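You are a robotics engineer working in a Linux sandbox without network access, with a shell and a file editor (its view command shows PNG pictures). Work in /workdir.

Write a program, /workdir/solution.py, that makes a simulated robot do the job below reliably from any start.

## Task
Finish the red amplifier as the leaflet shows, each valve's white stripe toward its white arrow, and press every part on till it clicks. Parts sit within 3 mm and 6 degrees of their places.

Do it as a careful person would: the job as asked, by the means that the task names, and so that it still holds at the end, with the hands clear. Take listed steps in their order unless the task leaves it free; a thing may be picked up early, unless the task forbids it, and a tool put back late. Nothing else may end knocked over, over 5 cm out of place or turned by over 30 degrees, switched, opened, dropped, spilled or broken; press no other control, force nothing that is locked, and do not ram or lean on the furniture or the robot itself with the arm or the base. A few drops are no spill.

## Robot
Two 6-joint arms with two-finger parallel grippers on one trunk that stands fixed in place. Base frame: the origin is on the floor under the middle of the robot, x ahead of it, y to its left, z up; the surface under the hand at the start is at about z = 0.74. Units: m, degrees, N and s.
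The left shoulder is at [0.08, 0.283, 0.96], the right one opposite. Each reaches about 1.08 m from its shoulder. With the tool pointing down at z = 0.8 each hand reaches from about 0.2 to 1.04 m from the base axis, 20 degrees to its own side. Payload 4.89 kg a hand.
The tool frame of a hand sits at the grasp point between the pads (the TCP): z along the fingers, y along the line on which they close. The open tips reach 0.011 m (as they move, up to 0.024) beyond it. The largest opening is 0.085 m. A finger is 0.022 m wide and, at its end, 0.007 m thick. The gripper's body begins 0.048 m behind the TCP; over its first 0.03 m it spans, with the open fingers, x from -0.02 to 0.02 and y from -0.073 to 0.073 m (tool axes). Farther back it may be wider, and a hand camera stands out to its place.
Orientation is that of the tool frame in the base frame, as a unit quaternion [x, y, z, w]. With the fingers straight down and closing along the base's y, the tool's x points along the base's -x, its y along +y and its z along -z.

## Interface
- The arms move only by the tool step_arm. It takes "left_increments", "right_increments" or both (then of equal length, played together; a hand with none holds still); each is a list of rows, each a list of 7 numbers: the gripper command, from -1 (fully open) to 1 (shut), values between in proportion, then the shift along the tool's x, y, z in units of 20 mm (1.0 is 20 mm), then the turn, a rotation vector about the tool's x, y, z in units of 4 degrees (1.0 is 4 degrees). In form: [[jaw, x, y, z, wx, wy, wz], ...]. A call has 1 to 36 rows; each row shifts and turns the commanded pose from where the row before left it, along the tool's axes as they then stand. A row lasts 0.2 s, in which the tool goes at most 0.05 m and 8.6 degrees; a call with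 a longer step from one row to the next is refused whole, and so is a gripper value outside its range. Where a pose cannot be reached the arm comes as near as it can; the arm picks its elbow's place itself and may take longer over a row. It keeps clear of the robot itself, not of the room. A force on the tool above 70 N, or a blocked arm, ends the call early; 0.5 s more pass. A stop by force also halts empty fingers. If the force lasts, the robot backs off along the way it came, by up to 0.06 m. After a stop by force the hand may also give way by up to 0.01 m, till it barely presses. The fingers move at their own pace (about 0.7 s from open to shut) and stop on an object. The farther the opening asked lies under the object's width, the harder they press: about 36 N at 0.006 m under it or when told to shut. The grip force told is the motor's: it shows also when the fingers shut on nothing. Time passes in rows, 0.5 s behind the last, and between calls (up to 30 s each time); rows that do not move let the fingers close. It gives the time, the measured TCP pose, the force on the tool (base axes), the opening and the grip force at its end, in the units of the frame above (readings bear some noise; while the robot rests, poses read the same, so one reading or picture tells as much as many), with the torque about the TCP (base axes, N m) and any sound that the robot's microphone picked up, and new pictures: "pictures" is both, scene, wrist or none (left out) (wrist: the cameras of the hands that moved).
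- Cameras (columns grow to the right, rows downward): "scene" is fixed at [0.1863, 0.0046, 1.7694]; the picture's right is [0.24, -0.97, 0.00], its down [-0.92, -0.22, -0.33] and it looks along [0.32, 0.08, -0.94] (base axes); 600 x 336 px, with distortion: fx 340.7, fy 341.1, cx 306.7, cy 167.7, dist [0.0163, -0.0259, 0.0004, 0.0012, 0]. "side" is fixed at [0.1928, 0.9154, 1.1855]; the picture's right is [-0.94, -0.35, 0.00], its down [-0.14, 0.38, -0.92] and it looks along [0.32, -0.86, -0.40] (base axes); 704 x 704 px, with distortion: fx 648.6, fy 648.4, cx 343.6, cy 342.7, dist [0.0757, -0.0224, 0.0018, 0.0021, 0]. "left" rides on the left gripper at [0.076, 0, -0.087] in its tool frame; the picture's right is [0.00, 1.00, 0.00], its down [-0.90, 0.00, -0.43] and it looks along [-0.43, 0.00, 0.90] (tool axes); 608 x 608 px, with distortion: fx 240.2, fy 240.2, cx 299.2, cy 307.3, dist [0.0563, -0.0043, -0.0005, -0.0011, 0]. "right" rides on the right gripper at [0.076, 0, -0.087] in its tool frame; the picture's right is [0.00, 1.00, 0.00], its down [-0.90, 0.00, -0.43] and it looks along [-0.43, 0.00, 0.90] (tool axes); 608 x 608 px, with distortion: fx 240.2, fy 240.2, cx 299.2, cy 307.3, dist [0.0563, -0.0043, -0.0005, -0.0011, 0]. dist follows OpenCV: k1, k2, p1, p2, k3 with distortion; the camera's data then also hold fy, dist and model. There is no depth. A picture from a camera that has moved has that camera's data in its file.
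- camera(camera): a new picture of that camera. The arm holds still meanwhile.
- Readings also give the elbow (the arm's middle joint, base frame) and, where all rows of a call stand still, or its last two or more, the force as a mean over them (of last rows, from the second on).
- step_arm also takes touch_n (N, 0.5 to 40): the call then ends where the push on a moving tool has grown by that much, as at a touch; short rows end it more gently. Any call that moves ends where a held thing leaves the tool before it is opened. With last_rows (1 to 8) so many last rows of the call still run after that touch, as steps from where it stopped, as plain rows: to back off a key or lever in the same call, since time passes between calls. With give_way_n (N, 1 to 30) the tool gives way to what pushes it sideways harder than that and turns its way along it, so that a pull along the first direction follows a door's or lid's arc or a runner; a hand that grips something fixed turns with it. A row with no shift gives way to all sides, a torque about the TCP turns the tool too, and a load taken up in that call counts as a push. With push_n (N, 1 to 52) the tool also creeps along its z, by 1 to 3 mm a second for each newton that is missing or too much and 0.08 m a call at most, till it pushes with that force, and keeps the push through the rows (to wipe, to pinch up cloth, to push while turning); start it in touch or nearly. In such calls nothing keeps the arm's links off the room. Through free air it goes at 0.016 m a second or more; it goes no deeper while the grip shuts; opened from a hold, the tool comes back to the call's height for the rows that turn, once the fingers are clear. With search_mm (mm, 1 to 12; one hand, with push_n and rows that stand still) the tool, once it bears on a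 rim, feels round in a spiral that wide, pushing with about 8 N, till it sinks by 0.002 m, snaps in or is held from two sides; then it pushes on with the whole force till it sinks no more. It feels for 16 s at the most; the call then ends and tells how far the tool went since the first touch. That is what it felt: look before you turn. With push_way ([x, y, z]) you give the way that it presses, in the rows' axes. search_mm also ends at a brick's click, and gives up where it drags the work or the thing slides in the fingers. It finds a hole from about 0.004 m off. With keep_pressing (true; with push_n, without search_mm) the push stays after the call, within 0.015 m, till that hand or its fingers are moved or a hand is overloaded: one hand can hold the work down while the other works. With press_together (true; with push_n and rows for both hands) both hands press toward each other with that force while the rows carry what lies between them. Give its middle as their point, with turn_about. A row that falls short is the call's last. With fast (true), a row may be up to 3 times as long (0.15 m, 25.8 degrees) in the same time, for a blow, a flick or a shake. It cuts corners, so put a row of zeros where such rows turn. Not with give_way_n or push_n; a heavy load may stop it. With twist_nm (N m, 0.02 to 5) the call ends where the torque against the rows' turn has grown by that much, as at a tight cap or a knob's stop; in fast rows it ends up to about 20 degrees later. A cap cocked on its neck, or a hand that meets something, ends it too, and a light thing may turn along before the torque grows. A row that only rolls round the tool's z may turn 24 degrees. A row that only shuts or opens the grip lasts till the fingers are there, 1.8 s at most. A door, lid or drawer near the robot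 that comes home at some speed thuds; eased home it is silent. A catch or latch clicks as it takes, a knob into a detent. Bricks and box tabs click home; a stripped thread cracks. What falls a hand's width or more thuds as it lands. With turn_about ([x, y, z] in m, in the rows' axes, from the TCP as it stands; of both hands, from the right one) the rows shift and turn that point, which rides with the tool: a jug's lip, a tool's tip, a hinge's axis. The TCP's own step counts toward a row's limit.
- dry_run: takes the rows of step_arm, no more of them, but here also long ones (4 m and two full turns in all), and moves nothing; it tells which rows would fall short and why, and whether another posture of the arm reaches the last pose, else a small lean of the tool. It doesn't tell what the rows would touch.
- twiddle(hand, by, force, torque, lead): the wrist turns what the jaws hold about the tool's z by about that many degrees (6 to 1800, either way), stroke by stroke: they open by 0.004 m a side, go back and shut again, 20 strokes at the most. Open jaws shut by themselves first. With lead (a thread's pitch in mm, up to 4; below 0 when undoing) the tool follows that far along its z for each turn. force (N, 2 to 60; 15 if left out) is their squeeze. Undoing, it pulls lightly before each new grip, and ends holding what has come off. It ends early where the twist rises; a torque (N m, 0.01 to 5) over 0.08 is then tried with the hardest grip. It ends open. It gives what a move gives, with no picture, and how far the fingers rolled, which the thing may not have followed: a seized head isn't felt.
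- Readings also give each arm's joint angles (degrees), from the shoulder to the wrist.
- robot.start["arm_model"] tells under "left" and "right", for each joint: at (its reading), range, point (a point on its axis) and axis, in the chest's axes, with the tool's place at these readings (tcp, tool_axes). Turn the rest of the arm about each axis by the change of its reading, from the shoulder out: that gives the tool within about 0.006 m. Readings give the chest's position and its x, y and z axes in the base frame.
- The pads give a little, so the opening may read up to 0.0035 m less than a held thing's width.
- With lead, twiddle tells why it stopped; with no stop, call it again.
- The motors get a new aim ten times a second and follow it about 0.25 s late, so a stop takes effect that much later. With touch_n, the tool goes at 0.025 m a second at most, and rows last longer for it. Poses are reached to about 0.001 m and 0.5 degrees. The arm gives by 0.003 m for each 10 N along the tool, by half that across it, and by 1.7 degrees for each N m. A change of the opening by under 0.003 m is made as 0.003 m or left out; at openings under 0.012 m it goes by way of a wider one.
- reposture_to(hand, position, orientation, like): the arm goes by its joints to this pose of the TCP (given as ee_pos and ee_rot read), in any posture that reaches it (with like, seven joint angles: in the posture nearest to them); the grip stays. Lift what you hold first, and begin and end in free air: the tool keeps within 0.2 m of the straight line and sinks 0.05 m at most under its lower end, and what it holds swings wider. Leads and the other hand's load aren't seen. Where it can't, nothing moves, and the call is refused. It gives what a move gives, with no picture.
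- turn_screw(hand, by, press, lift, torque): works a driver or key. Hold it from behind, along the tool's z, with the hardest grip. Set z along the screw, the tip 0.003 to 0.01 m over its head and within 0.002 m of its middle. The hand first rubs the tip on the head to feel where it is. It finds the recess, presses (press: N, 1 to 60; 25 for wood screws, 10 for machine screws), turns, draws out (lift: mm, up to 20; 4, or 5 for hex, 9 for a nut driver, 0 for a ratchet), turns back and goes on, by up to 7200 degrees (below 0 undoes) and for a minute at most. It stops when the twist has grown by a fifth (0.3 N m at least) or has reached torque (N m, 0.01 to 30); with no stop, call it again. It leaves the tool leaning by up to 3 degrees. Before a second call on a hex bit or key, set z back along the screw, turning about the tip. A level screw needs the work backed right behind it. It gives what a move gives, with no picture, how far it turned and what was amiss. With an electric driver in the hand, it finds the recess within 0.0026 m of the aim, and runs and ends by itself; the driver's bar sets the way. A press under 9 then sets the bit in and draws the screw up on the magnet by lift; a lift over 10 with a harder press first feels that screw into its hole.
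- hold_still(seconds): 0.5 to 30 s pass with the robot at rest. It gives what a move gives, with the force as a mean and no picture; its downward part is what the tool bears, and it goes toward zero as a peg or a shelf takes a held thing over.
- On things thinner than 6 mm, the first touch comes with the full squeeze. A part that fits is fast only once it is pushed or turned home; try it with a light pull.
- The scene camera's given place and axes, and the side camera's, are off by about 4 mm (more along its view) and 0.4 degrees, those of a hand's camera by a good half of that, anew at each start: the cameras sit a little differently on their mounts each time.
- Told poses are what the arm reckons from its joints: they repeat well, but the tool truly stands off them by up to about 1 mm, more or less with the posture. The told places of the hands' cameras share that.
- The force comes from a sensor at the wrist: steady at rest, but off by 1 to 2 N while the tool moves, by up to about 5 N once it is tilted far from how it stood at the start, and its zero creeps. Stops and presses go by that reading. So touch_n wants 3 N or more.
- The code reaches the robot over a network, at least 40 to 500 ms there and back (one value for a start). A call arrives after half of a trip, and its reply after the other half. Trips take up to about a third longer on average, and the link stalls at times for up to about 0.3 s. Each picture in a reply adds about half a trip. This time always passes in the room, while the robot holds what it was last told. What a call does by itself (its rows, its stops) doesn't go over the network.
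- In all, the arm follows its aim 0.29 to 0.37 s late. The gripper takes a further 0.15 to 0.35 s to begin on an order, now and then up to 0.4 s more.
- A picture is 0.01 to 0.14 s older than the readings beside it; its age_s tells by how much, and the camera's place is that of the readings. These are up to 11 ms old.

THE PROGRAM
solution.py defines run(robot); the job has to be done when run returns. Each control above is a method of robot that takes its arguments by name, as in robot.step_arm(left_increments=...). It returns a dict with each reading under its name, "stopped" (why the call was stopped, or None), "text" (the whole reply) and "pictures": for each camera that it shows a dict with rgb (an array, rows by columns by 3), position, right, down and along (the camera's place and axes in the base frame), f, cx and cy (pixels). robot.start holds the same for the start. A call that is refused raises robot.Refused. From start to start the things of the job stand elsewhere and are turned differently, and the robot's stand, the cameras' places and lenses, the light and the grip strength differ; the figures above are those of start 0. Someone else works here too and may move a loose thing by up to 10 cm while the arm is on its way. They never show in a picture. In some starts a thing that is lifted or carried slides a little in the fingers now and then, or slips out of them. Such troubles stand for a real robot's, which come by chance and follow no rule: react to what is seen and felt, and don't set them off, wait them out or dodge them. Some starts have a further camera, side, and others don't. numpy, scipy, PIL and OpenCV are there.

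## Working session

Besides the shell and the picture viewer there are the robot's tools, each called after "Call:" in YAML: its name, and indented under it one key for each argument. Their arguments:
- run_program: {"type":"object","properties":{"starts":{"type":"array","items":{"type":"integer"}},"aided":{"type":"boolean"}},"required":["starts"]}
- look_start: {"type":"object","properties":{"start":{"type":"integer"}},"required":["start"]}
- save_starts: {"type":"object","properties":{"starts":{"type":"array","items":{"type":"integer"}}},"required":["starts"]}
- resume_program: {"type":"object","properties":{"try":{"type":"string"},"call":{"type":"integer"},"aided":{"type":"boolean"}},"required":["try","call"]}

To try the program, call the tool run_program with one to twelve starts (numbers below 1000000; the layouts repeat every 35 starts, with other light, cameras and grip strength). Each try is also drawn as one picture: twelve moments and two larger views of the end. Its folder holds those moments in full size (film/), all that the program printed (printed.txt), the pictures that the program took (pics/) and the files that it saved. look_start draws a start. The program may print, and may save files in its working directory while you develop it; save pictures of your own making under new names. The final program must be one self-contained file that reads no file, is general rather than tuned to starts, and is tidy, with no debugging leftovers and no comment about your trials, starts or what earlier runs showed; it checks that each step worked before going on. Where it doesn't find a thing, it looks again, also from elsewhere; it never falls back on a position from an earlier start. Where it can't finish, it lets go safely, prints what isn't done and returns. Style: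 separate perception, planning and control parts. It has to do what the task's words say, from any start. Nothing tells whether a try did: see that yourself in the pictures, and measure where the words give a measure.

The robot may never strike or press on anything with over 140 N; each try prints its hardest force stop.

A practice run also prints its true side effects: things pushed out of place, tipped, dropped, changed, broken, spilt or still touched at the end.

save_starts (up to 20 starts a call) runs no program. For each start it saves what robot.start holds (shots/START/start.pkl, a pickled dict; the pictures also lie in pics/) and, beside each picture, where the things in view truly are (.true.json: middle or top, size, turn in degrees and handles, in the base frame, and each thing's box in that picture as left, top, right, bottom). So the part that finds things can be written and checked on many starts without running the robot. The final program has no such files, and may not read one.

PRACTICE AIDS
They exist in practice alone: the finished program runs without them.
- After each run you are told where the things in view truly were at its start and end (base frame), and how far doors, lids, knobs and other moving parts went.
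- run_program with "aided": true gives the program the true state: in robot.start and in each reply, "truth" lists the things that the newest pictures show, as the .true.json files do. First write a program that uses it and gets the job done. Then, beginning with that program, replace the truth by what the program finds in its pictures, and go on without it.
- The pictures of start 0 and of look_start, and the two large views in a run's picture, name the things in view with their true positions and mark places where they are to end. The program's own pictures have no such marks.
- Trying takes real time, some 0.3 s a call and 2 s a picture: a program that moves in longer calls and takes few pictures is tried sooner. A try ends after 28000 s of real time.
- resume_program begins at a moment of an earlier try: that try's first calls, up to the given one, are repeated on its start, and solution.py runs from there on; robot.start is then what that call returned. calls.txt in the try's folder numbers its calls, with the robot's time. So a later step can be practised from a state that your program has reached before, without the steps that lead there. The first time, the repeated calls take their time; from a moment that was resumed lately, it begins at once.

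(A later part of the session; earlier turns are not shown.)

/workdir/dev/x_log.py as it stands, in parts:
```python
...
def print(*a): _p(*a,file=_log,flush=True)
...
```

```bash
cd /workdir/dev; cat src/60_job.py
```

```text
class Job:
    """The work on the amplifier, step by step."""

    def __init__(self, robot):
        self.arms = {hand: Arm(robot, hand) for hand in HANDS}
        self.bench = Bench()
        self.overviews = {}
        self.tried = []    # grasps
        self.effort = 0    # how often the part in question has been searched for
        self.calibrated = self.surveyed = False

    def partner(self, arm):
        return self.arms[OTHER[arm.hand]]

    # Getting about

    def obstacles(self, arm):
        other = self.partner(arm)
        return (self.bench.things if self.bench.amplifier else []) + [Balls(other.pose, other.balls)]

    def reach(self, arm, *goals):
        """Go through the goals as far as the way is clear; tell whether the arm got to the last."""
        return all(arm.reach(goal, self.obstacles(arm)) for goal in goals)

    def travel(self, arm, goals):
        """Go to the first of the goals to which there is a clear way; tell which it was."""
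        for index, goal in enumerate(goals):
            if self.reach(arm, goal):
                return index
        raise Setback(f"the {arm.hand} arm found no clear way")

    def park(self, arm, far=False):
        rest = Pose(np.array([0.42, (0.7 if far else 0.48) * SIDE[arm.hand], 1.08]), DOWN)
        if np.linalg.norm(arm.pose.centre - rest.centre) > 0.02:
            self.travel(arm, [rest])

    def go(self, arm, goals):
        """Send the other arm out of the way, and this one to the first goal that it can get to."""
        self.park(self.partner(arm), far=any(pose.centre[1] * SIDE[arm.hand] < -0.2 for pose in [arm.pose, *goals]))
        return self.travel(arm, goals)

    # Looking

    def look_at(self, arm, target, distance, bearing, lean, yaw=180.0):
        arm.open()
        self.go(arm, plan_vantages(arm.hand, target, distance, bearing, lean, self.bench.things, yaw))
        return arm.look()

    def map_table(self):
        """Find the fixtures from high up, with more and other views as long as one is in doubt."""
        self.overviews = {hand: [] for hand in HANDS}
        for places in ([(0.68, 0.2, 0), (0.44, 0.25, 0)], [(0.7, 0.15, 20)], [(0.55, 0.05, 0), (0.55, 0.42, 0)]):
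            for hand, arm in self.arms.items():
                arm.open()
                for x, y, tilt in places:
                    goal = Pose(np.array([x, y * SIDE[hand], 1.1]), turn([0, -1, 0], tilt) @ DOWN)
                    self.go(arm, [goal, goal.shifted([-0.05, 0, 0])])
                    self.overviews[hand].append(arm.look())
            if self.bench.map(sum(self.overviews.values(), [])):
                return
        if self.bench.amplifier.score < 0.5:
            raise Setback("the amplifier was not found")

    def calibrate(self, arm):
        """Find how the camera sits on its hand, from three views of the amplifier."""
        target = self.bench.amplifier.at([0, -0.02, DECK * MM])
        views = [self.look_at(arm, target + 0.045 * direction(yaw), 0.2, 0, 0, yaw) for yaw in (90, 180, 270)]
        amplifier, mount = fit_amplifier(self.bench.amplifier, views, calibrate=True)
        if amplifier.score < 0.4 or np.linalg.norm(amplifier.centre - self.bench.amplifier.centre) > 0.015:
            raise Setback("the amplifier is not where it was")
        self.bench.amplifier, arm.mount = amplifier, mount

    def survey(self):
        """Map the table; the first time, calibrate both cameras and map it again."""
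        self.map_table()
        if not self.calibrated:
            for arm in self.arms.values():
                self.calibrate(arm)
            self.calibrated = True
            self.map_table()
        self.surveyed = True

    def search(self, shape):
        """Look for a kind of part round its board at first; later for all parts, and from place to place."""
        bench, effort = self.bench, self.effort
        own, other = sorted(bench.boards, key=lambda board: board.shape is not board_of(shape))
        near, far = sorted(bench.leaflet.at([[-0.32, 0, 0], [0.32, 0, 0]]), key=own.distance)
        middle = [own.centre, bench.amplifier.centre, own.centre, near, other.centre, far][effort % 6]
        arm = self.arms["left" if middle[1] > 0 else "right"]
        views = [self.look_at(arm, middle + [x, 0, 0], 0.3, bearing + 30 * effort, 15)
                 for x, bearing in ((-0.06, -90), (0.06, -90), (0.06, 90), (-0.06, 90))]
        half = 0.5 if effort else 0.3 if own.shape is VALVE_BOARD else 0.2
        bench.find_parts(views + self.overviews[arm.hand], bench.kin(shape, effort > 0), middle, half, 12, effort > 0)
        self.effort += 1

    def look_closely(self, arm, guess):
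        """See a guessed part from near by; return it if it shows plainly there."""
        bench, doubt = self.bench, max(self.effort - 1, 0)
        views = [self.look_at(arm, guess.centre, 0.2, bearing + 60 * doubt, 22) for bearing in (120, 0, -120)]
        shapes = bench.kin(guess.shape, doubt > 0)
        views, grounds = bench.find_parts(views, shapes, guess.centre, 0.065, 5, bench.on_deck(guess))
        gaps = {part: np.linalg.norm(part.centre - guess.centre) for part in bench.parts if part.shape is guess.shape}
        part = min((part for part in gaps if gaps[part] < 0.04), key=gaps.get, default=None)
        if part is None or part.score < 0.24 - 0.02 * min(doubt, 6):
            bench.keep([other for other in bench.candidates if other is not guess and other is not part])
            return None
        rested = at_rest(part, views, grounds)
        part.centre, part.rotation = rested.centre, rested.rotation
        return part

    # Fetching

    def grasps(self, arm, part, give=0.0):
        return plan_grasps(arm.hand, part, self.bench.fixtures, self.bench.parts, self.tried, give)

    def handiest(self, parts):
        """Of some parts, the one that is best to grasp: (merit, arm, part)."""
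        options = []
        for part in parts:
            near = self.arms["left" if part.centre[1] > self.bench.amplifier.centre[1] else "right"]
            for arm in (near, self.partner(near)):
                merit = max((grasp.merit for grasp in self.grasps(arm, part)), default=0) - 2 * (arm is not near)
                options.append((merit + 30 * min(part.score - 0.25, 0) + 8 * self.bench.on_deck(part), arm, part))
                if merit > 10:
                    break
        return max(options, key=lambda option: option[0])

    def locate(self, shape):
        """Find a loose part of a shape, or one that is in its way; return the arm to take it and the part."""
        misses = 0
        while self.effort < 14:
            guesses = [part for part in self.bench.parts if part.shape is shape]
            if not guesses or misses > 2:
                self.search(shape)
                misses = 0
                continue
            _, arm, guess = self.handiest(guesses)
            part = self.look_closely(arm, guess)
            misses += 1
            if part:
                merit, arm, _ = self.handiest([part])
                neighbours = [other for other in self.bench.parts if other is not part and other.score > 0.25
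                              and clearance(part_balls(other)[:, :3], [part]).min() < other.shape.radius + 0.02]
                better = self.handiest(neighbours) if merit < 8 and neighbours else (0,)
                return better[1:] if better[0] > max(merit, 8) else (arm, part)
        return None, None

    def pick(self, arm, part):
        """Take a part off the table; return the grasp."""
        grasps = self.grasps(arm, part) or self.grasps(arm, part, 2 * MM) or self.grasps(arm, part, 5 * MM)
        if not grasps:
            raise Setback(f"there is no way to grasp the {part.shape.name}")
        grasps = [grasp for grasp in grasps if grasp.merit > grasps[0].merit - 3][:12]
        tried, self.tried = self.tried, self.tried + [grasp.pose for grasp in grasps]    # all, if none can be reached
        grasp = grasps[self.go(arm, [grasp.pose.ahead(-BACK_OFF) for grasp in grasps])]
        self.tried = tried + [grasp.pose]
        arm.grip(grasp.opening)
        arm.settle(grasp.pose.ahead(-0.03))
        if not arm.feel(grasp.pose, 5):
            arm.settle(grasp.pose)
        if np.linalg.norm(grasp.pose.centre - arm.pose.centre) > 3 * MM:
            raise Setback(f"the fingers did not get round the {part.shape.name}")
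        arm.take(part, grasp.width)
        self.bench.forget(part)
        arm.move(arm.pose.shifted(0.06 * UP))
        return grasp

    def put_down(self, arm):
        """Set the held part down on a free spot of the table."""
        bench, opening = self.bench, min(arm.width + 0.014, FULLY_OPEN)
        layings = plan_layings(arm.hand, arm.held, opening, bench.free_spots(arm.pose.centre), bench.things)
        poses = list(islice(layings, 12))
        pose = poses[self.go(arm, [pose.shifted(0.03 * UP) for pose in poses])]
        arm.feel(pose.shifted(-0.008 * UP), 4, 0.002)
        bench.mark_laid(arm.let_go())
        arm.move(arm.pose.ahead(-0.06))

    def inspect(self, arm):
        """Show the held part to the other hand's camera, and learn what it is and how it sits in the fingers."""
        viewer, views = self.partner(arm), []
        for shows, eye in islice(plan_showings(arm.hand, arm.held, self.bench.things), 12):
            if self.reach(arm, shows[0]) and self.reach(viewer, eye):
                break
        else:
            raise Setback("the hands found no place to meet")
        viewer.open()
        for pose in shows:
            arm.move(pose)
            views.append(viewer.look().of_hand(arm.pose, finger_corners(arm.width)))
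        held = fit_in_hand(arm.held, views, self.bench.missing)
        if held.shape in KNOBS:
            held = head_up(held, views + [arm.look(480).of_hand(arm.pose, [])])
        elif held.shape in VALVES and is_upright(held):
            held = find_stripe(centre_on_disc(held, views), views)
        arm.held = held

    def hand_over(self, giver):
        """Let the other hand take the held part by its head; return that arm, or None if there is no way to."""
        taker = self.partner(giver)
        self.reach(taker, taker.pose.ahead(-0.08))
        taker.grip(giver.width + 0.02)
        for give, take in islice(plan_handovers(giver.hand, giver.held, self.bench.things), 24):
            if self.reach(giver, give.ahead(-BACK_OFF), give) and self.reach(taker, take.ahead(-BACK_OFF)):
                break
        else:
            return None
        take = giver.pose @ give.inverse() @ take
        taker.settle(take.ahead(-0.045))
        if taker.feel(take, 6):
            raise Setback("the hands met")
        taker.settle(take)
        taker.take(giver.pose @ giver.held, giver.width)
        giver.let_go(0.035)
        giver.move(giver.pose.ahead(-BACK_OFF))
        return taker

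    def make_ready(self, arm, shape, doubt):
        """See how the part sits in the hand, and change hands if need be; return the arm that can fit it, or None."""
        if doubt or shape is not JACK or not is_upright(arm.held):
            self.inspect(arm)
        if arm.held.shape is shape and not is_upright(arm.held):
            taker = self.hand_over(arm)
            if taker:
                arm = taker
                self.inspect(arm)
        stripe_unclear = shape in VALVES and arm.held.score < max(4 - doubt, 1.5)
        if arm.held.shape is shape and is_upright(arm.held) and not stripe_unclear:
            return arm
        self.put_down(arm)
        return None

    # Fitting

    def check_amplifier(self, arm, views, doubt):
        """Add a view past the held part and fit the amplifier's pose anew; tell whether it is still where it was."""
        bench = self.bench
        views.append(arm.look().without([Balls(arm.pose, part_balls(arm.held)), *bench.home]))
        amplifier, _ = fit_amplifier(bench.amplifier, views)
        if amplifier.score < 0.38 - 0.05 * doubt:
            return False
        bench.amplifier = amplifier
        return True

    def follow_amplifier(self, arm):
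        """Find the amplifier again after it has been moved."""
        bench = self.bench
        views = [self.look_at(arm, bench.amplifier.centre, 0.36, bearing, 12) for bearing in (90, -90)]
        bench.amplifier = find_fixture(AMPLIFIER, views, bench.floor, "red", 0.043, 0.17)

    def tool_over(self, arm, seat, roll, height):
        """The tool's pose that brings the held part to a height over its seat."""
        return ((self.bench.amplifier @ seat.part).rolled(roll) @ arm.held.inverse()).shifted(height * UP)

    def approach(self, arm, seat):
        """Bring the held part close over its seat; return its roll there, or None if the arm can't take that pose.

        On the way the hand's camera passes over the amplifier's middle, where it sees all of it.
        """
        bench, high = self.bench, HEADROOM + 0.015 - seat.part.ahead(-seat.part.shape.length / 2).centre[2]
        for doubt in range(3):
            rolls, views = plan_fittings(arm.hand, arm.held, bench.amplifier @ seat.part, bench.things)[:8], []
            if not rolls:
                return None
            poses = [self.tool_over(arm, seat, roll, high) for roll in rolls]
            vantages = [pose.shifted((bench.amplifier.centre - pose.at(CAMERA)) * [share, share, 0])
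                        for pose in poses for share in (1, 0.5, 0)]
            roll = rolls[self.go(arm, vantages) // 3]
            if self.check_amplifier(arm, views, doubt):
                arm.move(*(self.tool_over(arm, seat, roll, height) for height in (high, seat.entry + 0.012)))
                if self.check_amplifier(arm, views, doubt):
                    return roll
                arm.move(self.tool_over(arm, seat, roll, high))
            self.follow_amplifier(self.partner(arm))
        raise Setback("the amplifier does not stay in its place")

    def insert(self, arm, seat, roll):
        """Lower the held part, feeling round for the way in if need be; return the tool's home if it is caught."""
        home = self.tool_over(arm, seat, roll, 0)
        arm.settle(home.shifted((seat.entry + 0.004) * UP))
        arm.feel(home, 4, 0.002)
        for _ in range(3):
            if arm.pose.centre[2] - home.centre[2] > seat.caught:
                arm.seek()
                home = home.shifted((arm.pose.centre - home.centre) * [1, 1, 0])
        return home if arm.pose.centre[2] - home.centre[2] <= seat.caught else None

    def true_up(self, arm, seat, home):
        """Let a valve stand loose in its socket, look at it, and take it again to turn its stripe to the arrow.

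        Return the tool's home if the stripe was seen to point right.
        """
        bench = self.bench
        for _ in range(4):
            valve = replace(arm.let_go(0.012), rotation=(bench.amplifier @ seat.part).rotation)
            bench.mark_laid(valve)
            arm.move(home.shifted(0.06 * UP))
            front, yaw = bearing_of(valve.rotation[:, 0]), bearing_of(home.rotation[:, 0])
            views = [self.look_at(arm, valve.ahead(0.02).centre, 0.14, front + swing, 35, yaw) for swing in (-20, 20)]
            twist, plainness = stripe_twist(valve, views)
            self.go(arm, [home.shifted(0.06 * UP)])
            self.take_again(arm, valve, home)
            bench.forget(valve)
            if plainness < 0.5:
                break
            if abs(twist) < 2.2:
                return home
            home = valve.rolled(-twist) @ valve.inverse() @ home
            arm.settle(home)
        return None

    def take_again(self, arm, part, grip):
        arm.grip(2 * part.shape.radius + 0.012)
        arm.settle(grip.shifted(0.04 * UP))
        arm.feel(grip, 5)
        arm.take(part, 2 * part.shape.radius)

    def fit(self, arm, seat):
        """Set the held part into its seat and press it home; tell whether that worked. If not, the hand keeps it."""
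        roll = self.approach(arm, seat)
        if roll is None:
            return False
        arm.clicked = False
        home = self.insert(arm, seat, roll)
        if home and seat.part.shape in VALVES:
            home = self.true_up(arm, seat, home)
        if home and self.press_home(arm, seat, home):
            self.bench.mark_fitted(seat.part)
            return True
        arm.move(arm.pose.shifted((seat.entry + 0.04) * UP))
        return False

    def press_home(self, arm, seat, home):
        """Press the held part on till it clicks; tell whether it is fast. If not, it is in the hand again.

        Without a click, the shut fingers press on its head, and at last it is tried with a light pull.
        """
        part = self.bench.amplifier @ seat.part
        arm.press(home.shifted(-0.014 * UP))
        arm.let_go(0.012)
        arm.move(home.shifted(0.06 * UP))
        if not arm.clicked:
            head = part.ahead(part.shape.length / 2).centre
            contact = Pose(head, frame(-UP, home.rotation[:, 0])).ahead(-tip_reach(0))
            arm.grip(0)
            arm.settle(contact.ahead(-seat.caught - 0.005))
            arm.press(contact.ahead(0.018), 36)
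            arm.move(contact.ahead(-0.04))
        if not arm.clicked:
            self.take_again(arm, part, home)
            if not arm.tug():
                return False
            arm.let_go(0.012)
            arm.move(home.shifted(0.06 * UP))
        return True

    # The whole

    def recover(self):
        """Back both hands off, lay down what they hold and forget where things were."""
        self.surveyed = False
        for arm in sorted(self.arms.values(), key=lambda arm: arm.held is not None) * 3:
            try:
                if room(arm.pose, arm.balls, self.obstacles(arm)) < 0.03:
                    arm.move(arm.pose.ahead(-0.05))
                if arm.held:
                    self.put_down(arm)
                self.park(arm)
            except Setback as setback:
                print(f"Setback: {setback}.")

    def complete(self, seats):
        """Fit a part on the first of some like seats on which it clicks; return that seat, or None."""
        shape, self.effort = seats[0].part.shape, 0
        for attempt in range(14):
            try:
                if not self.surveyed:
                    self.survey()
                arm, part = self.locate(shape)
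                if part is None:
                    break
                if self.pick(arm, part).firm and part.shape is shape:
                    for retry, seat in enumerate(seats * 2):
                        arm = arm and self.make_ready(arm, shape, attempt + retry)
                        if arm and self.fit(arm, seat):
                            return seat
                if arm:
                    self.put_down(arm)
            except (Setback, ValueError) as setback:    # a fit to pictures that show nothing raises ValueError
                print(f"Setback: {setback}.")
                self.recover()
        return None


def run(robot):
    """Fit the parts in the leaflet's order; stop at the first that can't be fitted."""
    job, left = Job(robot), list(STEPS)
    while left:
        seat = job.complete([seat for seat in left if seat.part.shape is left[0].part.shape])
        if seat is None:
            break
        left.remove(seat)
        print(f"The {seat.name} is fitted.")
    job.recover()
    if left:
        print("Not done: " + ", ".join(seat.name for seat in left) + ".")
```

```bash
cd /workdir/dev; cat src/50_arm.py; cat x6.py; cat mk.sh
```

```text
# ---------------------------------------------------------------------------------------------
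# Control
# ---------------------------------------------------------------------------------------------

HEADROOM = 0.125    # nothing but the leaflet stands higher over the table


class Setback(Exception):
    """A step did not work out; it may be tried again."""


class Arm:
    """One arm with its gripper and camera. Every move starts from the pose that was last measured."""

    def __init__(self, robot, hand):
        self.robot, self.hand, self.reply = robot, hand, robot.start
        self.opening = FULLY_OPEN
        self.mount = np.zeros(6)
        self.held = None    # the part in the fingers, placed in the tool frame
        self.clicked = False

    def read(self, name):
        return np.array(self.reply[f"{self.hand}_{name}"], float)

    @property
    def pose(self):
        return Pose(self.read("ee_pos"), Rotation.from_quat(self.read("ee_rot")).as_matrix())

    @property
    def width(self):
        return float(np.clip(self.read("gripper_width"), 0, FULLY_OPEN))

    @property
    def balls(self):
        return np.vstack([gripper_balls(self.width), *([part_balls(self.held)] if self.held else [])])

    def rows(self, poses):
        """The rows of step_arm that lead through the poses."""
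        jaw, rows = 1 - 2 * self.opening / FULLY_OPEN, []
        for before, after in zip([self.pose, *poses], poses):
            step = before.inverse() @ after
            rows.append([jaw, *step.centre / 0.02, *Rotation.from_matrix(step.rotation).as_rotvec(degrees=True) / 4])
        return np.array(rows).tolist()

    def play(self, poses, **options):
        """Go through poses; tell whether the robot stopped early."""
        rows = self.rows(list(poses))
        for first in range(0, len(rows), 36):
            try:
                self.reply = self.robot.step_arm(**{f"{self.hand}_increments": rows[first:first + 36]}, **options)
            except self.robot.Refused as refusal:
                raise Setback(f"a move of the {self.hand} arm was refused: {refusal}") from refusal
            self.clicked |= any(sound in str(self.reply.get("heard")) for sound in ("snap", "click"))
            if self.held and (self.width < 4 * MM or "left the tool" in str(self.reply["stopped"])):
                name, self.held = self.held.shape.name, None
                raise Setback(f"the {name} slipped out of the {self.hand} hand")
            if self.reply["stopped"]:
                return True
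        return False

    def path(self, waypoints, *strides):
        return [pose for a, b in zip([self.pose, *waypoints], waypoints) for pose in glide(self.hand, a, b, *strides)]

    def can_follow(self, waypoints):
        try:
            answer = self.robot.dry_run(**{f"{self.hand}_increments": self.rows(self.path(waypoints, 0.12, 30))})
        except self.robot.Refused:
            return False
        return "fall short" not in answer["text"]

    def move(self, *waypoints):
        """Go through free air: briskly where the tool is high or backs away, else ready to stop at a touch."""
        poses, balls = self.path(waypoints), self.balls

        def is_risky(step):
            before, after = step
            way = unit(after.centre - before.centre)
            return room(after, balls, []) < HEADROOM and way[2] < 0.95 and dot(way, after.axis) > -0.95

        for risky, steps in groupby(zip([self.pose, *poses], poses), is_risky):
            if self.play([after for _, after in steps], **({"touch_n": 12} if risky else {})):
                raise Setback(f"the {self.hand} arm was stopped on its way: {self.reply['stopped']}")
        if np.linalg.norm(self.pose.centre - waypoints[-1].centre) > 0.012:
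            raise Setback(f"the {self.hand} arm fell short")

    def reach(self, goal, things):
        """Go to a goal if there is a clear way; tell whether there was."""
        route = next(filter(self.can_follow, plan_routes(self.hand, self.pose, goal, self.balls, things)), None)
        if route:
            self.move(*route)
        return bool(route)

    def settle(self, goal):
        """Go to a pose nearby and take out what error is left."""
        for _ in range(3):
            error = self.pose.inverse() @ goal
            if np.linalg.norm(error.centre) < 0.25 * MM and Rotation.from_matrix(error.rotation).magnitude() < 0.004:
                return
            self.move(goal)

    def feel(self, goal, force=4.0, step=0.004):
        """Go toward a pose; tell whether the tool touched something on the way."""
        return self.play(self.path([goal], step), touch_n=force)

    def seek(self):
        """Feel round in a spiral, with a light push, till the held part sinks past the rim on which it stands."""
        self.play([self.pose] * 2, push_n=8, search_mm=4)

    def press(self, goal, force=30.0):
        """Press toward a pose, which the arm's give keeps it from, and ease off."""
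        unloaded = self.read("ft_force")
        self.feel(goal, force, 0.002)
        for _ in range(3):
            load = (self.read("ft_force") - unloaded)[2]
            if load > 3:
                self.play([self.pose.shifted(UP * load / 3500)])

    def tug(self):
        """Pull lightly on the held part; tell whether it holds fast."""
        unloaded = self.read("ft_force")
        self.play([self.pose.shifted(3 * MM * UP)])
        return (unloaded - self.read("ft_force"))[2] > 4

    def grip(self, opening):
        self.opening = float(np.clip(opening, 0, FULLY_OPEN))
        self.play([self.pose])

    def open(self):
        if self.opening < FULLY_OPEN or self.width < FULLY_OPEN - 3 * MM:
            self.grip(FULLY_OPEN)

    def take(self, part, width):
        """Shut the fingers on a part, if they meet something of the right width."""
        opening = self.opening
        self.grip(0)
        if not -4 * MM < self.width - width < 4 * MM:
            self.grip(opening)
            raise Setback(f"the {self.hand} hand missed the {part.shape.name}")
        self.held = self.pose.inverse() @ part

    def let_go(self, play=0.014):
        """Open the fingers a little; tell where the part was left."""
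        part, self.held = self.pose @ self.held, None
        self.grip(self.width + play)
        return part

    def look(self, rows=CLEAR_ROWS):
        return View(self.robot.camera(camera=self.hand)["pictures"][self.hand], self.mount, rows)
def run(robot):
    print([l for l in robot.start['text'].splitlines() if not l.startswith(('chest','left_el','right_el'))][-4:])
cd /workdir/dev; python - "$@" <<'P'
import glob,sys,ast
s='\n\n\n'.join(open(f).read().strip('\n') for f in sorted(glob.glob('src/*.py')))+'\n'
s+=''.join('\n'+open(f).read() for f in sys.argv[1:]); ast.parse(s); open('../solution.py','w').write(s)
P
```

```bash
cd /workdir/dev; sh mk.sh x6.py; awk 'NR>=555 && NR<=700' ../runs/042_start218/calls.txt | awk '{d=$2-p; p=$2; printf "%s:%s(%.1f) ", $1,$4,d} END{print ""}'
```

```text
555:step_arm(1127.4) 556:camera(0.3) 557:step_arm(2.3) 558:step_arm(1.7) 559:camera(0.3) 560:step_arm(2.0) 561:step_arm(1.2) 562:step_arm(8.4) 563:step_arm(2.9) 564:step_arm(1.5) 565:step_arm(1.4) 566:step_arm(1.8) 567:step_arm(1.2) 568:step_arm(1.1) 569:step_arm(1.2) 570:step_arm(4.0) 571:step_arm(1.1) 572:step_arm(1.8) 573:step_arm(1.2) 574:step_arm(1.2) 575:step_arm(1.2) 576:step_arm(3.1) 577:step_arm(2.4) 578:step_arm(1.2) 579:step_arm(1.6) 580:dry_run(0.4) 581:step_arm(2.6) 582:dry_run(0.5) 583:step_arm(4.7) 584:step_arm(1.1) 585:camera(0.4) 586:step_arm(3.6) 587:camera(0.4) 588:step_arm(3.8) 589:camera(0.3) 590:step_arm(3.7) 591:camera(0.3) 592:dry_run(3.4) 593:step_arm(3.7) 594:dry_run(0.4) 595:step_arm(7.3) 596:camera(0.3) 597:step_arm(3.1) 598:step_arm(1.6) 599:camera(0.3) 600:step_arm(2.0) 601:step_arm(1.2) 602:step_arm(1.2) 603:step_arm(8.3) 604:step_arm(2.8) 605:step_arm(1.1) 606:step_arm(1.2) 607:step_arm(1.2) 608:step_arm(1.3) 609:step_arm(1.4) 610:dry_run(2.8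) 611:step_arm(5.2) 612:dry_run(0.4) 613:step_arm(2.2) 614:step_arm(2.5) 615:camera(0.3) 616:dry_run(1.1) 617:step_arm(4.3) 618:camera(0.3) 619:dry_run(1.2) 620:step_arm(4.3) 621:camera(0.4) 622:dry_run(9.8) 623:step_arm(3.8) 624:step_arm(1.8) 625:step_arm(2.7) 626:step_arm(1.2) 627:step_arm(1.4) 628:step_arm(2.5) 629:step_arm(1.2) 630:step_arm(1.2) 631:step_arm(1.1) 632:step_arm(1.6) 633:step_arm(1.4) 634:dry_run(0.5) 635:step_arm(8.6) 636:step_arm(3.6) 637:dry_run(0.4) 638:step_arm(4.8) 639:step_arm(1.7) 640:step_arm(1.2) 641:camera(0.4) 642:step_arm(3.6) 643:camera(0.4) 644:step_arm(3.6) 645:camera(0.3) 646:step_arm(3.7) 647:camera(0.3) 648:dry_run(2.7) 649:step_arm(1.3) 650:step_arm(1.8) 651:dry_run(0.4) 652:step_arm(1.4) 653:dry_run(0.4) 654:step_arm(1.4) 655:dry_run(0.3) 656:step_arm(3.4) 657:step_arm(1.2) 658:step_arm(1.2) 659:step_arm(1.1) 660:step_arm(3.4) 661:step_arm(1.2) 662:step_arm(1.2) 663:step_arm(1.2) 664:step_arm(2.4) 665:step_arm(1.8) 666:step_arm(2.2) 667:dry_run(0.5) 668:step_arm(5.6) 669:dry_run(0.3) 670:step_arm(1.4) 671:step_arm(1.8) 672:step_arm(1.2) 673:camera(0.3) 674:step_arm(3.7) 675:camera(0.3) 676:step_arm(3.7) 677:camera(0.3) 678:step_arm(3.7) 679:camera(0.3) 680:dry_run(3.3) 681:step_arm(3.9) 682:dry_run(0.4) 683:step_arm(7.6) 684:camera(0.4) 685:step_arm(2.3) 686:step_arm(1.9) 687:camera(0.3) 688:step_arm(1.9) 689:step_arm(1.1) 690:step_arm(1.2) 691:step_arm(8.2) 692:step_arm(2.0) 693:step_arm(2.8) 694:step_arm(1.2) 695:step_arm(1.2) 696:step_arm(1.9) 697:step_arm(1.4) 698:step_arm(2.4) 699:dry_run(0.8) 700:step_arm(5.6) 
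```

Call:
resume_program:
  try: "042_start218"
  call: 666

```text
start 218: the program ran to its end; ended at 1355 s after 0 calls; force stops 1, the hardest at 70 N; side effects: shield left is still touched; picture: runs/045_start218/film.png
truly, at the start (base frame, m): headphone amplifier middle [0.388, -0.002, 0.784], turned 91.0 degrees; short valve middle [0.29, 0.239, 0.75], turned -10.0 degrees; tall valve middle [0.402, 0.17, 0.782], turned 1.0 degrees; tall valve middle [0.296, 0.285, 0.75], turned 70.0 degrees; short valve shield middle [0.389, 0.266, 0.77], turned -169.0 degrees; tall valve shield middle [0.398, 0.32, 0.77], turned -85.0 degrees; tall valve shield middle [0.483, 0.193, 0.77], turned -107.0 degrees; volume knob middle [0.361, -0.152, 0.759], turned 175.0 degrees; tone knob middle [0.387, -0.292, 0.752], turned 174.0 degrees; jack adapter middle [0.405, -0.206, 0.779], turned -93.0 degrees; amplifier leaflet middle [0.739, 0.017, 0.873], turned -86.0 degrees; recorder case middle [0.485, 0.61, 0.749], turned -90.0 degrees; valve board middle [0.435, 0.241, 0.747], turned 1.0 degrees; recorder foot joint middle [0.33, 0.53, 0.762], turned -90.0 degrees; knob board middle [0.335, -0.202, 0.761], turned -93.0 degrees; recorder head joint middle [0.33, 0.647, 0.763], turned -90.0 degrees
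truly, at the end (base frame, m): headphone amplifier middle [0.388, -0.002, 0.784], turned 91.0 degrees; short valve middle [0.381, -0.002, 0.801], turned 93.0 degrees; tall valve middle [0.38, 0.062, 0.812], turned 92.0 degrees; tall valve middle [0.382, -0.066, 0.811], turned 89.0 degrees; short valve shield middle [0.381, -0.002, 0.808], turned -59.0 degrees; tall valve shield middle [0.481, 0.0, 0.95], turned 68.0 degrees; tall valve shield middle [0.38, 0.062, 0.819], turned -134.0 degrees; volume knob middle [0.361, -0.152, 0.759], turned 175.0 degrees; tone knob middle [0.387, -0.292, 0.752], turned 174.0 degrees; jack adapter middle [0.405, -0.206, 0.779], turned -93.0 degrees; amplifier leaflet middle [0.739, 0.017, 0.873], turned -86.0 degrees; valve board middle [0.435, 0.241, 0.747], turned 1.0 degrees; knob board middle [0.335, -0.202, 0.761], turned -93.0 degrees
['right_grasp_force: 36.3', 'right_joint angles: [12.2, 8.8, 0.0, 122.3, 143.1, 46.5, 17.2]', "left joints allow a turn about the tool's z of: [270.0, -70.0]", 'stops so far: 1, the hardest at 70 N']
```

Call:
resume_program:
  try: "042_start218"
  call: 579

```text
start 218: the program ran to its end; ended at 1174 s after 0 calls; force stops 1, the hardest at 70 N; side effects: shield right is still touched; picture: runs/046_start218/film.png
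truly, at the start (base frame, m): headphone amplifier middle [0.388, -0.002, 0.784], turned 91.0 degrees; short valve middle [0.29, 0.239, 0.75], turned -10.0 degrees; tall valve middle [0.402, 0.17, 0.782], turned 1.0 degrees; tall valve middle [0.296, 0.285, 0.75], turned 70.0 degrees; short valve shield middle [0.389, 0.266, 0.77], turned -169.0 degrees; tall valve shield middle [0.398, 0.32, 0.77], turned -85.0 degrees; tall valve shield middle [0.483, 0.193, 0.77], turned -107.0 degrees; volume knob middle [0.361, -0.152, 0.759], turned 175.0 degrees; tone knob middle [0.387, -0.292, 0.752], turned 174.0 degrees; jack adapter middle [0.405, -0.206, 0.779], turned -93.0 degrees; amplifier leaflet middle [0.739, 0.017, 0.873], turned -86.0 degrees; recorder case middle [0.485, 0.61, 0.749], turned -90.0 degrees; valve board middle [0.435, 0.241, 0.747], turned 1.0 degrees; recorder foot joint middle [0.33, 0.53, 0.762], turned -90.0 degrees; knob board middle [0.335, -0.202, 0.761], turned -93.0 degrees; recorder head joint middle [0.33, 0.647, 0.763], turned -90.0 degrees
truly, at the end (base frame, m): headphone amplifier middle [0.388, -0.002, 0.784], turned 91.0 degrees; short valve middle [0.381, -0.002, 0.801], turned 93.0 degrees; tall valve middle [0.38, 0.062, 0.812], turned 92.0 degrees; tall valve middle [0.382, -0.066, 0.811], turned 89.0 degrees; short valve shield middle [0.381, -0.002, 0.808], turned -59.0 degrees; tall valve shield middle [0.399, 0.317, 0.77], turned -62.0 degrees; tall valve shield middle [0.381, -0.066, 0.93], turned -119.0 degrees; volume knob middle [0.361, -0.152, 0.759], turned 175.0 degrees; tone knob middle [0.387, -0.292, 0.752], turned 174.0 degrees; jack adapter middle [0.405, -0.206, 0.779], turned -93.0 degrees; knob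 board middle [0.335, -0.202, 0.761], turned -93.0 degrees; recorder foot joint middle [0.33, 0.53, 0.762], turned -90.0 degrees; recorder case middle [0.485, 0.61, 0.749], turned -90.0 degrees; recorder head joint middle [0.33, 0.647, 0.763], turned -90.0 degrees; recorder middle joint middle [0.267, 0.605, 0.76], turned -90.0 degrees; recorder rest middle [0.3, 0.605, 0.746], turned -90.0 degrees
['right_grasp_force: 36.3', 'right_joint angles: [31.6, 1.7, 0.0, 115.5, 116.6, 89.8, -134.1]', "right joints allow a turn about the tool's z of: [310.0, -40.0]", 'stops so far: 1, the hardest at 70 N']
```

```bash
cd /workdir/dev; cat > x6.py <<'E'
def run(robot):
    print(robot.start['text'])
E
sh mk.sh x6.py;  awk 'NR>=425 && NR<=580' ../runs/042_start218/calls.txt | awk '{d=$2-p; p=$2; printf "%s:%s(%.1f) ", $1,$4,d} END{print ""}'
```

```text
425:step_arm(861.0) 426:camera(0.3) 427:step_arm(3.7) 428:camera(0.3) 429:step_arm(3.7) 430:camera(0.3) 431:step_arm(3.7) 432:camera(0.3) 433:dry_run(3.6) 434:step_arm(1.4) 435:step_arm(1.8) 436:dry_run(0.4) 437:step_arm(1.4) 438:dry_run(0.4) 439:step_arm(2.2) 440:dry_run(0.4) 441:step_arm(3.4) 442:step_arm(1.2) 443:step_arm(1.2) 444:step_arm(1.1) 445:step_arm(3.4) 446:step_arm(1.3) 447:step_arm(1.1) 448:step_arm(1.2) 449:step_arm(1.6) 450:step_arm(1.7) 451:step_arm(1.4) 452:dry_run(0.5) 453:step_arm(5.6) 454:dry_run(0.4) 455:step_arm(1.3) 456:step_arm(1.8) 457:step_arm(1.2) 458:camera(0.3) 459:step_arm(3.7) 460:camera(0.3) 461:step_arm(3.6) 462:camera(0.4) 463:step_arm(3.6) 464:camera(0.4) 465:dry_run(3.9) 466:step_arm(3.8) 467:dry_run(0.5) 468:step_arm(7.0) 469:camera(0.4) 470:step_arm(2.0) 471:step_arm(2.6) 472:camera(0.3) 473:step_arm(2.0) 474:step_arm(1.2) 475:step_arm(1.2) 476:step_arm(6.1) 477:step_arm(2.8) 478:step_arm(1.2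) 479:step_arm(1.2) 480:step_arm(1.3) 481:step_arm(1.4) 482:dry_run(9.5) 483:step_arm(4.8) 484:dry_run(0.4) 485:step_arm(2.3) 486:step_arm(2.7) 487:camera(0.3) 488:dry_run(1.3) 489:step_arm(4.2) 490:camera(0.3) 491:dry_run(1.3) 492:step_arm(5.2) 493:camera(0.3) 494:dry_run(14.3) 495:step_arm(3.7) 496:step_arm(1.8) 497:step_arm(2.7) 498:step_arm(1.2) 499:step_arm(1.2) 500:step_arm(2.5) 501:step_arm(1.2) 502:step_arm(1.3) 503:step_arm(1.2) 504:step_arm(1.5) 505:step_arm(1.4) 506:dry_run(0.5) 507:step_arm(5.7) 508:step_arm(3.4) 509:dry_run(0.4) 510:step_arm(3.8) 511:step_arm(1.9) 512:step_arm(1.2) 513:camera(0.4) 514:step_arm(3.6) 515:camera(0.4) 516:step_arm(3.8) 517:camera(0.3) 518:step_arm(3.7) 519:camera(0.4) 520:dry_run(2.5) 521:step_arm(1.4) 522:step_arm(1.7) 523:dry_run(0.4) 524:step_arm(1.4) 525:dry_run(0.3) 526:step_arm(1.4) 527:dry_run(0.4) 528:step_arm(3.4) 529:step_arm(1.1) 530:step_arm(1.2) 531:step_arm(1.2) 532:step_arm(3.3) 533:step_arm(1.2) 534:step_arm(1.2) 535:step_arm(1.2) 536:step_arm(1.7) 537:step_arm(1.8) 538:step_arm(1.4) 539:dry_run(0.4) 540:step_arm(5.8) 541:dry_run(0.3) 542:step_arm(1.4) 543:step_arm(1.6) 544:step_arm(1.2) 545:camera(0.3) 546:step_arm(3.7) 547:camera(0.3) 548:step_arm(3.6) 549:camera(0.4) 550:step_arm(3.7) 551:camera(0.3) 552:dry_run(2.7) 553:step_arm(3.7) 554:dry_run(0.6) 555:step_arm(7.6) 556:camera(0.3) 557:step_arm(2.3) 558:step_arm(1.7) 559:camera(0.3) 560:step_arm(2.0) 561:step_arm(1.2) 562:step_arm(8.4) 563:step_arm(2.9) 564:step_arm(1.5) 565:step_arm(1.4) 566:step_arm(1.8) 567:step_arm(1.2) 568:step_arm(1.1) 569:step_arm(1.2) 570:step_arm(4.0) 571:step_arm(1.1) 572:step_arm(1.8) 573:step_arm(1.2) 574:step_arm(1.2) 575:step_arm(1.2) 576:step_arm(3.1) 577:step_arm(2.4) 578:step_arm(1.2) 579:step_arm(1.6) 580:dry_run(0.4) 
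```

Call:
resume_program:
  try: "042_start218"
  call: 562

```text
start 218: the program ran to its end; ended at 1144 s after 0 calls; force stops 0; side effects: shield right is still touched; picture: runs/047_start218/film.png
truly, at the start (base frame, m): headphone amplifier middle [0.388, -0.002, 0.784], turned 91.0 degrees; short valve middle [0.29, 0.239, 0.75], turned -10.0 degrees; tall valve middle [0.402, 0.17, 0.782], turned 1.0 degrees; tall valve middle [0.296, 0.285, 0.75], turned 70.0 degrees; short valve shield middle [0.389, 0.266, 0.77], turned -169.0 degrees; tall valve shield middle [0.398, 0.32, 0.77], turned -85.0 degrees; tall valve shield middle [0.483, 0.193, 0.77], turned -107.0 degrees; volume knob middle [0.361, -0.152, 0.759], turned 175.0 degrees; tone knob middle [0.387, -0.292, 0.752], turned 174.0 degrees; jack adapter middle [0.405, -0.206, 0.779], turned -93.0 degrees; amplifier leaflet middle [0.739, 0.017, 0.873], turned -86.0 degrees; recorder case middle [0.485, 0.61, 0.749], turned -90.0 degrees; valve board middle [0.435, 0.241, 0.747], turned 1.0 degrees; recorder foot joint middle [0.33, 0.53, 0.762], turned -90.0 degrees; knob board middle [0.335, -0.202, 0.761], turned -93.0 degrees; recorder head joint middle [0.33, 0.647, 0.763], turned -90.0 degrees
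truly, at the end (base frame, m): headphone amplifier middle [0.388, -0.002, 0.784], turned 91.0 degrees; short valve middle [0.381, -0.002, 0.801], turned 93.0 degrees; tall valve middle [0.38, 0.062, 0.812], turned 92.0 degrees; tall valve middle [0.382, -0.066, 0.811], turned 89.0 degrees; short valve shield middle [0.381, -0.002, 0.808], turned -59.0 degrees; tall valve shield middle [0.399, 0.317, 0.77], turned -62.0 degrees; tall valve shield middle [0.382, -0.066, 0.819], turned -120.0 degrees; volume knob middle [0.361, -0.152, 0.759], turned 175.0 degrees; tone knob middle [0.387, -0.292, 0.752], turned 174.0 degrees; jack adapter middle [0.405, -0.206, 0.779], turned -93.0 degrees; knob board middle [0.335, -0.202, 0.761], turned -93.0 degrees; valve board middle [0.435, 0.241, 0.747], turned 1.0 degrees; recorder foot joint middle [0.33, 0.53, 0.762], turned -90.0 degrees; amplifier leaflet middle [0.739, 0.017, 0.873], turned -86.0 degrees; recorder case middle [0.485, 0.61, 0.749], turned -90.0 degrees; recorder head joint middle [0.33, 0.647, 0.763], turned -90.0 degrees
time_s: 1143.6
left_ee_pos: [0.4195, 0.4795, 1.0807]
left_ee_rot: [-0.002, 1.0, 0.0, -0.003]
left_ft_force: [-1.4, -0.5, 0.0]
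left_wrist_torque: [0.09, -0.19, 0.0]
left_gripper_width: 0.0853
left_grasp_force: 0.1
left_joint angles: [-30.9, -20.7, 0.0, 115.8, 94.8, 90.1, -30.6]
left_elbow: [-0.0651, 0.3372, 1.358]
right_ee_pos: [0.3808, -0.0656, 0.8518]
right_ee_rot: [0.992, -0.124, -0.001, 0.0]
right_ft_force: [0.8, -0.2, 0.4]
right_wrist_torque: [0.01, 0.12, 0.02]
right_gripper_width: 0.0312
right_grasp_force: 36.3
right_joint angles: [31.5, 11.8, 0.0, 124.2, 136.0, 90.0, -134.1]
right_elbow: [0.1311, -0.369, 1.3758]
right joints allow a turn about the tool's z of: [310.0, -40.0]
chest position: [-0.0001, -0.0, 0.9599]
chest axes: [[1.0, 0.0, 0.0], [0.0, 1.0, 0.0], [0.0, 0.0, 1.0]]
stopped in row 36 (right hand): the force on the tool changed by as much as was asked; the commanded pose now lies on the row's line, as far along as the tool got
```

Call:
resume_program:
  try: "042_start218"
  call: 563

```text
start 218: the program ran to its end; ended at 1147 s after 0 calls; force stops 1, the hardest at 70 N; side effects: shield right is still touched; picture: runs/048_start218/film.png
truly, at the start (base frame, m): headphone amplifier middle [0.388, -0.002, 0.784], turned 91.0 degrees; short valve middle [0.29, 0.239, 0.75], turned -10.0 degrees; tall valve middle [0.402, 0.17, 0.782], turned 1.0 degrees; tall valve middle [0.296, 0.285, 0.75], turned 70.0 degrees; short valve shield middle [0.389, 0.266, 0.77], turned -169.0 degrees; tall valve shield middle [0.398, 0.32, 0.77], turned -85.0 degrees; tall valve shield middle [0.483, 0.193, 0.77], turned -107.0 degrees; volume knob middle [0.361, -0.152, 0.759], turned 175.0 degrees; tone knob middle [0.387, -0.292, 0.752], turned 174.0 degrees; jack adapter middle [0.405, -0.206, 0.779], turned -93.0 degrees; amplifier leaflet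 middle [0.739, 0.017, 0.873], turned -86.0 degrees; recorder case middle [0.485, 0.61, 0.749], turned -90.0 degrees; valve board middle [0.435, 0.241, 0.747], turned 1.0 degrees; recorder foot joint middle [0.33, 0.53, 0.762], turned -90.0 degrees; knob board middle [0.335, -0.202, 0.761], turned -93.0 degrees; recorder head joint middle [0.33, 0.647, 0.763], turned -90.0 degrees
truly, at the end (base frame, m): headphone amplifier middle [0.388, -0.002, 0.784], turned 91.0 degrees; short valve middle [0.381, -0.002, 0.801], turned 93.0 degrees; tall valve middle [0.38, 0.062, 0.812], turned 92.0 degrees; tall valve middle [0.382, -0.066, 0.811], turned 89.0 degrees; short valve shield middle [0.381, -0.002, 0.808], turned -59.0 degrees; tall valve shield middle [0.399, 0.317, 0.77], turned -62.0 degrees; tall valve shield middle [0.382, -0.066, 0.819], turned -119.0 degrees; volume knob middle [0.361, -0.152, 0.759], turned 175.0 degrees; tone knob middle [0.387, -0.292, 0.752], turned 174.0 degrees; jack adapter middle [0.405, -0.206, 0.779], turned -93.0 degrees; knob board middle [0.335, -0.202, 0.761], turned -93.0 degrees; valve board middle [0.435, 0.241, 0.747], turned 1.0 degrees; recorder foot joint middle [0.33, 0.53, 0.762], turned -90.0 degrees; amplifier leaflet middle [0.739, 0.017, 0.873], turned -86.0 degrees; recorder case middle [0.485, 0.61, 0.749], turned -90.0 degrees; recorder head joint middle [0.33, 0.647, 0.763], turned -90.0 degrees
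time_s: 1146.5
left_ee_pos: [0.4194, 0.4795, 1.0807]
left_ee_rot: [-0.002, 1.0, 0.0, -0.003]
left_ft_force: [-1.5, -0.1, 0.5]
left_wrist_torque: [0.03, -0.21, 0.01]
left_gripper_width: 0.0853
left_grasp_force: 0.1
left_joint angles: [-30.9, -20.7, 0.0, 115.8, 94.8, 90.1, -30.6]
left_elbow: [-0.0651, 0.3372, 1.358]
right_ee_pos: [0.3803, -0.0657, 0.844]
right_ee_rot: [0.992, -0.124, 0.0, 0.0]
right_ft_force: [1.3, -0.1, 0.0]
right_wrist_torque: [0.0, 0.1, 0.03]
right_gripper_width: 0.0312
right_grasp_force: 36.3
right_joint angles: [31.6, 12.7, 0.0, 124.7, 137.4, 90.0, -134.1]
right_elbow: [0.1361, -0.365, 1.3748]
right joints allow a turn about the tool's z of: [310.0, -40.0]
chest position: [-0.0001, -0.0, 0.9599]
chest axes: [[1.0, 0.0, 0.0], [0.0, 1.0, 0.0], [0.0, 0.0, 1.0]]
stops so far: 1, the hardest at 70 N
stopped in row 8 (right hand): the force on the tool passed its limit at 70 N (the readings are from after the stop); the commanded pose is now the measured one
```

Call:
resume_program:
  try: "042_start218"
  call: 570

```text
start 218: the program ran to its end; ended at 1159 s after 0 calls; force stops 1, the hardest at 70 N; side effects: shield right is still touched; picture: runs/049_start218/film.png
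truly, at the start (base frame, m): headphone amplifier middle [0.388, -0.002, 0.784], turned 91.0 degrees; short valve middle [0.29, 0.239, 0.75], turned -10.0 degrees; tall valve middle [0.402, 0.17, 0.782], turned 1.0 degrees; tall valve middle [0.296, 0.285, 0.75], turned 70.0 degrees; short valve shield middle [0.389, 0.266, 0.77], turned -169.0 degrees; tall valve shield middle [0.398, 0.32, 0.77], turned -85.0 degrees; tall valve shield middle [0.483, 0.193, 0.77], turned -107.0 degrees; volume knob middle [0.361, -0.152, 0.759], turned 175.0 degrees; tone knob middle [0.387, -0.292, 0.752], turned 174.0 degrees; jack adapter middle [0.405, -0.206, 0.779], turned -93.0 degrees; amplifier leaflet middle [0.739, 0.017, 0.873], turned -86.0 degrees; recorder case middle [0.485, 0.61, 0.749], turned -90.0 degrees; valve board middle [0.435, 0.241, 0.747], turned 1.0 degrees; recorder foot joint middle [0.33, 0.53, 0.762], turned -90.0 degrees; knob board middle [0.335, -0.202, 0.761], turned -93.0 degrees; recorder head joint middle [0.33, 0.647, 0.763], turned -90.0 degrees
truly, at the end (base frame, m): headphone amplifier middle [0.388, -0.002, 0.784], turned 91.0 degrees; short valve middle [0.381, -0.002, 0.801], turned 93.0 degrees; tall valve middle [0.38, 0.062, 0.812], turned 92.0 degrees; tall valve middle [0.382, -0.066, 0.811], turned 89.0 degrees; short valve shield middle [0.381, -0.002, 0.808], turned -59.0 degrees; tall valve shield middle [0.399, 0.317, 0.77], turned -62.0 degrees; tall valve shield middle [0.382, -0.066, 0.819], turned -119.0 degrees; volume knob middle [0.361, -0.152, 0.759], turned 175.0 degrees; tone knob middle [0.387, -0.292, 0.752], turned 174.0 degrees; jack adapter middle [0.405, -0.206, 0.779], turned -93.0 degrees; knob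 board middle [0.335, -0.202, 0.761], turned -93.0 degrees; recorder foot joint middle [0.33, 0.53, 0.762], turned -90.0 degrees; valve board middle [0.435, 0.241, 0.747], turned 1.0 degrees; amplifier leaflet middle [0.739, 0.017, 0.873], turned -86.0 degrees; recorder case middle [0.485, 0.61, 0.749], turned -90.0 degrees; recorder head joint middle [0.33, 0.647, 0.763], turned -90.0 degrees
time_s: 1158.7
left_ee_pos: [0.4195, 0.4795, 1.0807]
left_ee_rot: [-0.002, 1.0, 0.0, -0.003]
left_ft_force: [-1.5, -0.7, 0.0]
left_wrist_torque: [0.12, -0.21, 0.01]
left_gripper_width: 0.0853
left_grasp_force: 0.1
left_joint angles: [-30.9, -20.7, 0.0, 115.8, 94.8, 90.1, -30.6]
left_elbow: [-0.0651, 0.3372, 1.358]
right_ee_pos: [0.3818, -0.0652, 0.8791]
right_ee_rot: [0.992, -0.124, 0.003, -0.001]
right_ft_force: [0.4, -0.7, 2.1]
right_wrist_torque: [0.08, 0.13, 0.04]
right_gripper_width: 0.0
right_grasp_force: 26.4
right_joint angles: [31.6, 8.8, 0.0, 122.7, 131.8, 90.1, -134.1]
right_elbow: [0.1121, -0.38, 1.3798]
right joints allow a turn about the tool's z of: [300.0, -40.0]
chest position: [-0.0001, -0.0, 0.9599]
chest axes: [[1.0, 0.0, 0.0], [0.0, 1.0, 0.0], [0.0, 0.0, 1.0]]
stops so far: 1, the hardest at 70 N
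stopped in row 15 (right hand): the force on the tool changed by as much as was asked; the commanded pose now lies on the row's line, as far along as the tool got
```

```bash
cd /workdir/dev; sh mk.sh; cat x_log.py; cat sl.py; ls ../runs/037_start24; grep -n "touch_n.: 30" ../runs/037_start24/log.txt | head -20
```

```text
_log=open('log.txt','w'); _p=print
def print(*a): _p(*a,file=_log,flush=True)
np.set_printoptions(precision=4, suppress=True, linewidth=200)
import pickle
# the unusual lines of run logs
import sys,re,glob
for d in sys.argv[1:]:
  for f in sorted(glob.glob(f'/workdir/runs/{d}*/log.txt')):
    print('==',f.split('/')[-2]); L=open(f).read().splitlines(); pecks=0; maps=0; srch=0
    for l in L:
        show=False
        if 'feel 4 ' in l: pecks+=1; last=l; continue
        if '] fit ' in l or 'put_down' in l:
            if pecks>1: print('      pecks',pecks)
            pecks=0; show='put_down' in l or 'False' in l
        elif 'map_table' in l: maps+=1; show=maps>2 or min(map(float,re.findall(r' (-?\d\.\d\d)',l)[:4]))<0.8
        elif 'calibrate' in l: show=False
        elif '] search' in l: srch+=1; show=srch>2
        elif 'look_closely' in l:
            e=re.search(r'(-?\d\.\d\d) err \[([^\]]*)\]',l); show='NOT' in l or not e or float(e[1])<0.3 or max(abs(float(x)) for x in e[2].split())>2
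        elif '] pick' in l: show='LOOSE' in l or float(re.search(r' m(-?[\d.]+)',l)[1])<8
        elif '] inspect' in l:
            e=re.search(r'err \[([^\]]*)\]',l); show=not e or max(abs(float(x)) for x in e[1].split())>2.5 or ('valve' in l and 1<float(re.search(r'(-?[\d.]+) x-?\d+',l)[1])<6)
        elif 'hand_over' in l: show='None' in l
        elif 'check_amp' in l:
            show='False' in l or float(l.split('True')[1].split()[0])<0.5
        elif 'as was asked' in l and '! call' in l or 'snap' in l or 'feel 30' in l or 'is fitted' in l: show=False
        elif ' disc ' in l: a,b=map(float,l.split()[1::2]); show=abs(a-b)>1
        elif ' twist ' in l: q=l.split(); show=abs(float(q[1])-float(q[4]))>2 or abs(float(q[4]))>2.5 or float(q[2])<0.7
        elif ' seek ' in l: show=True; l=l[:l.rindex('[')]
        elif 'holes' in l: a,b=map(float,l.split()[1:]); show=abs(a-b)<0.15
        else: show=True
        if show: print(re.sub(r'\s+',' ',l).replace('[ ','[')[:170])
calls.txt
film
film.png
log.txt
pics
printed.txt
rec.pkl
solution.py
```

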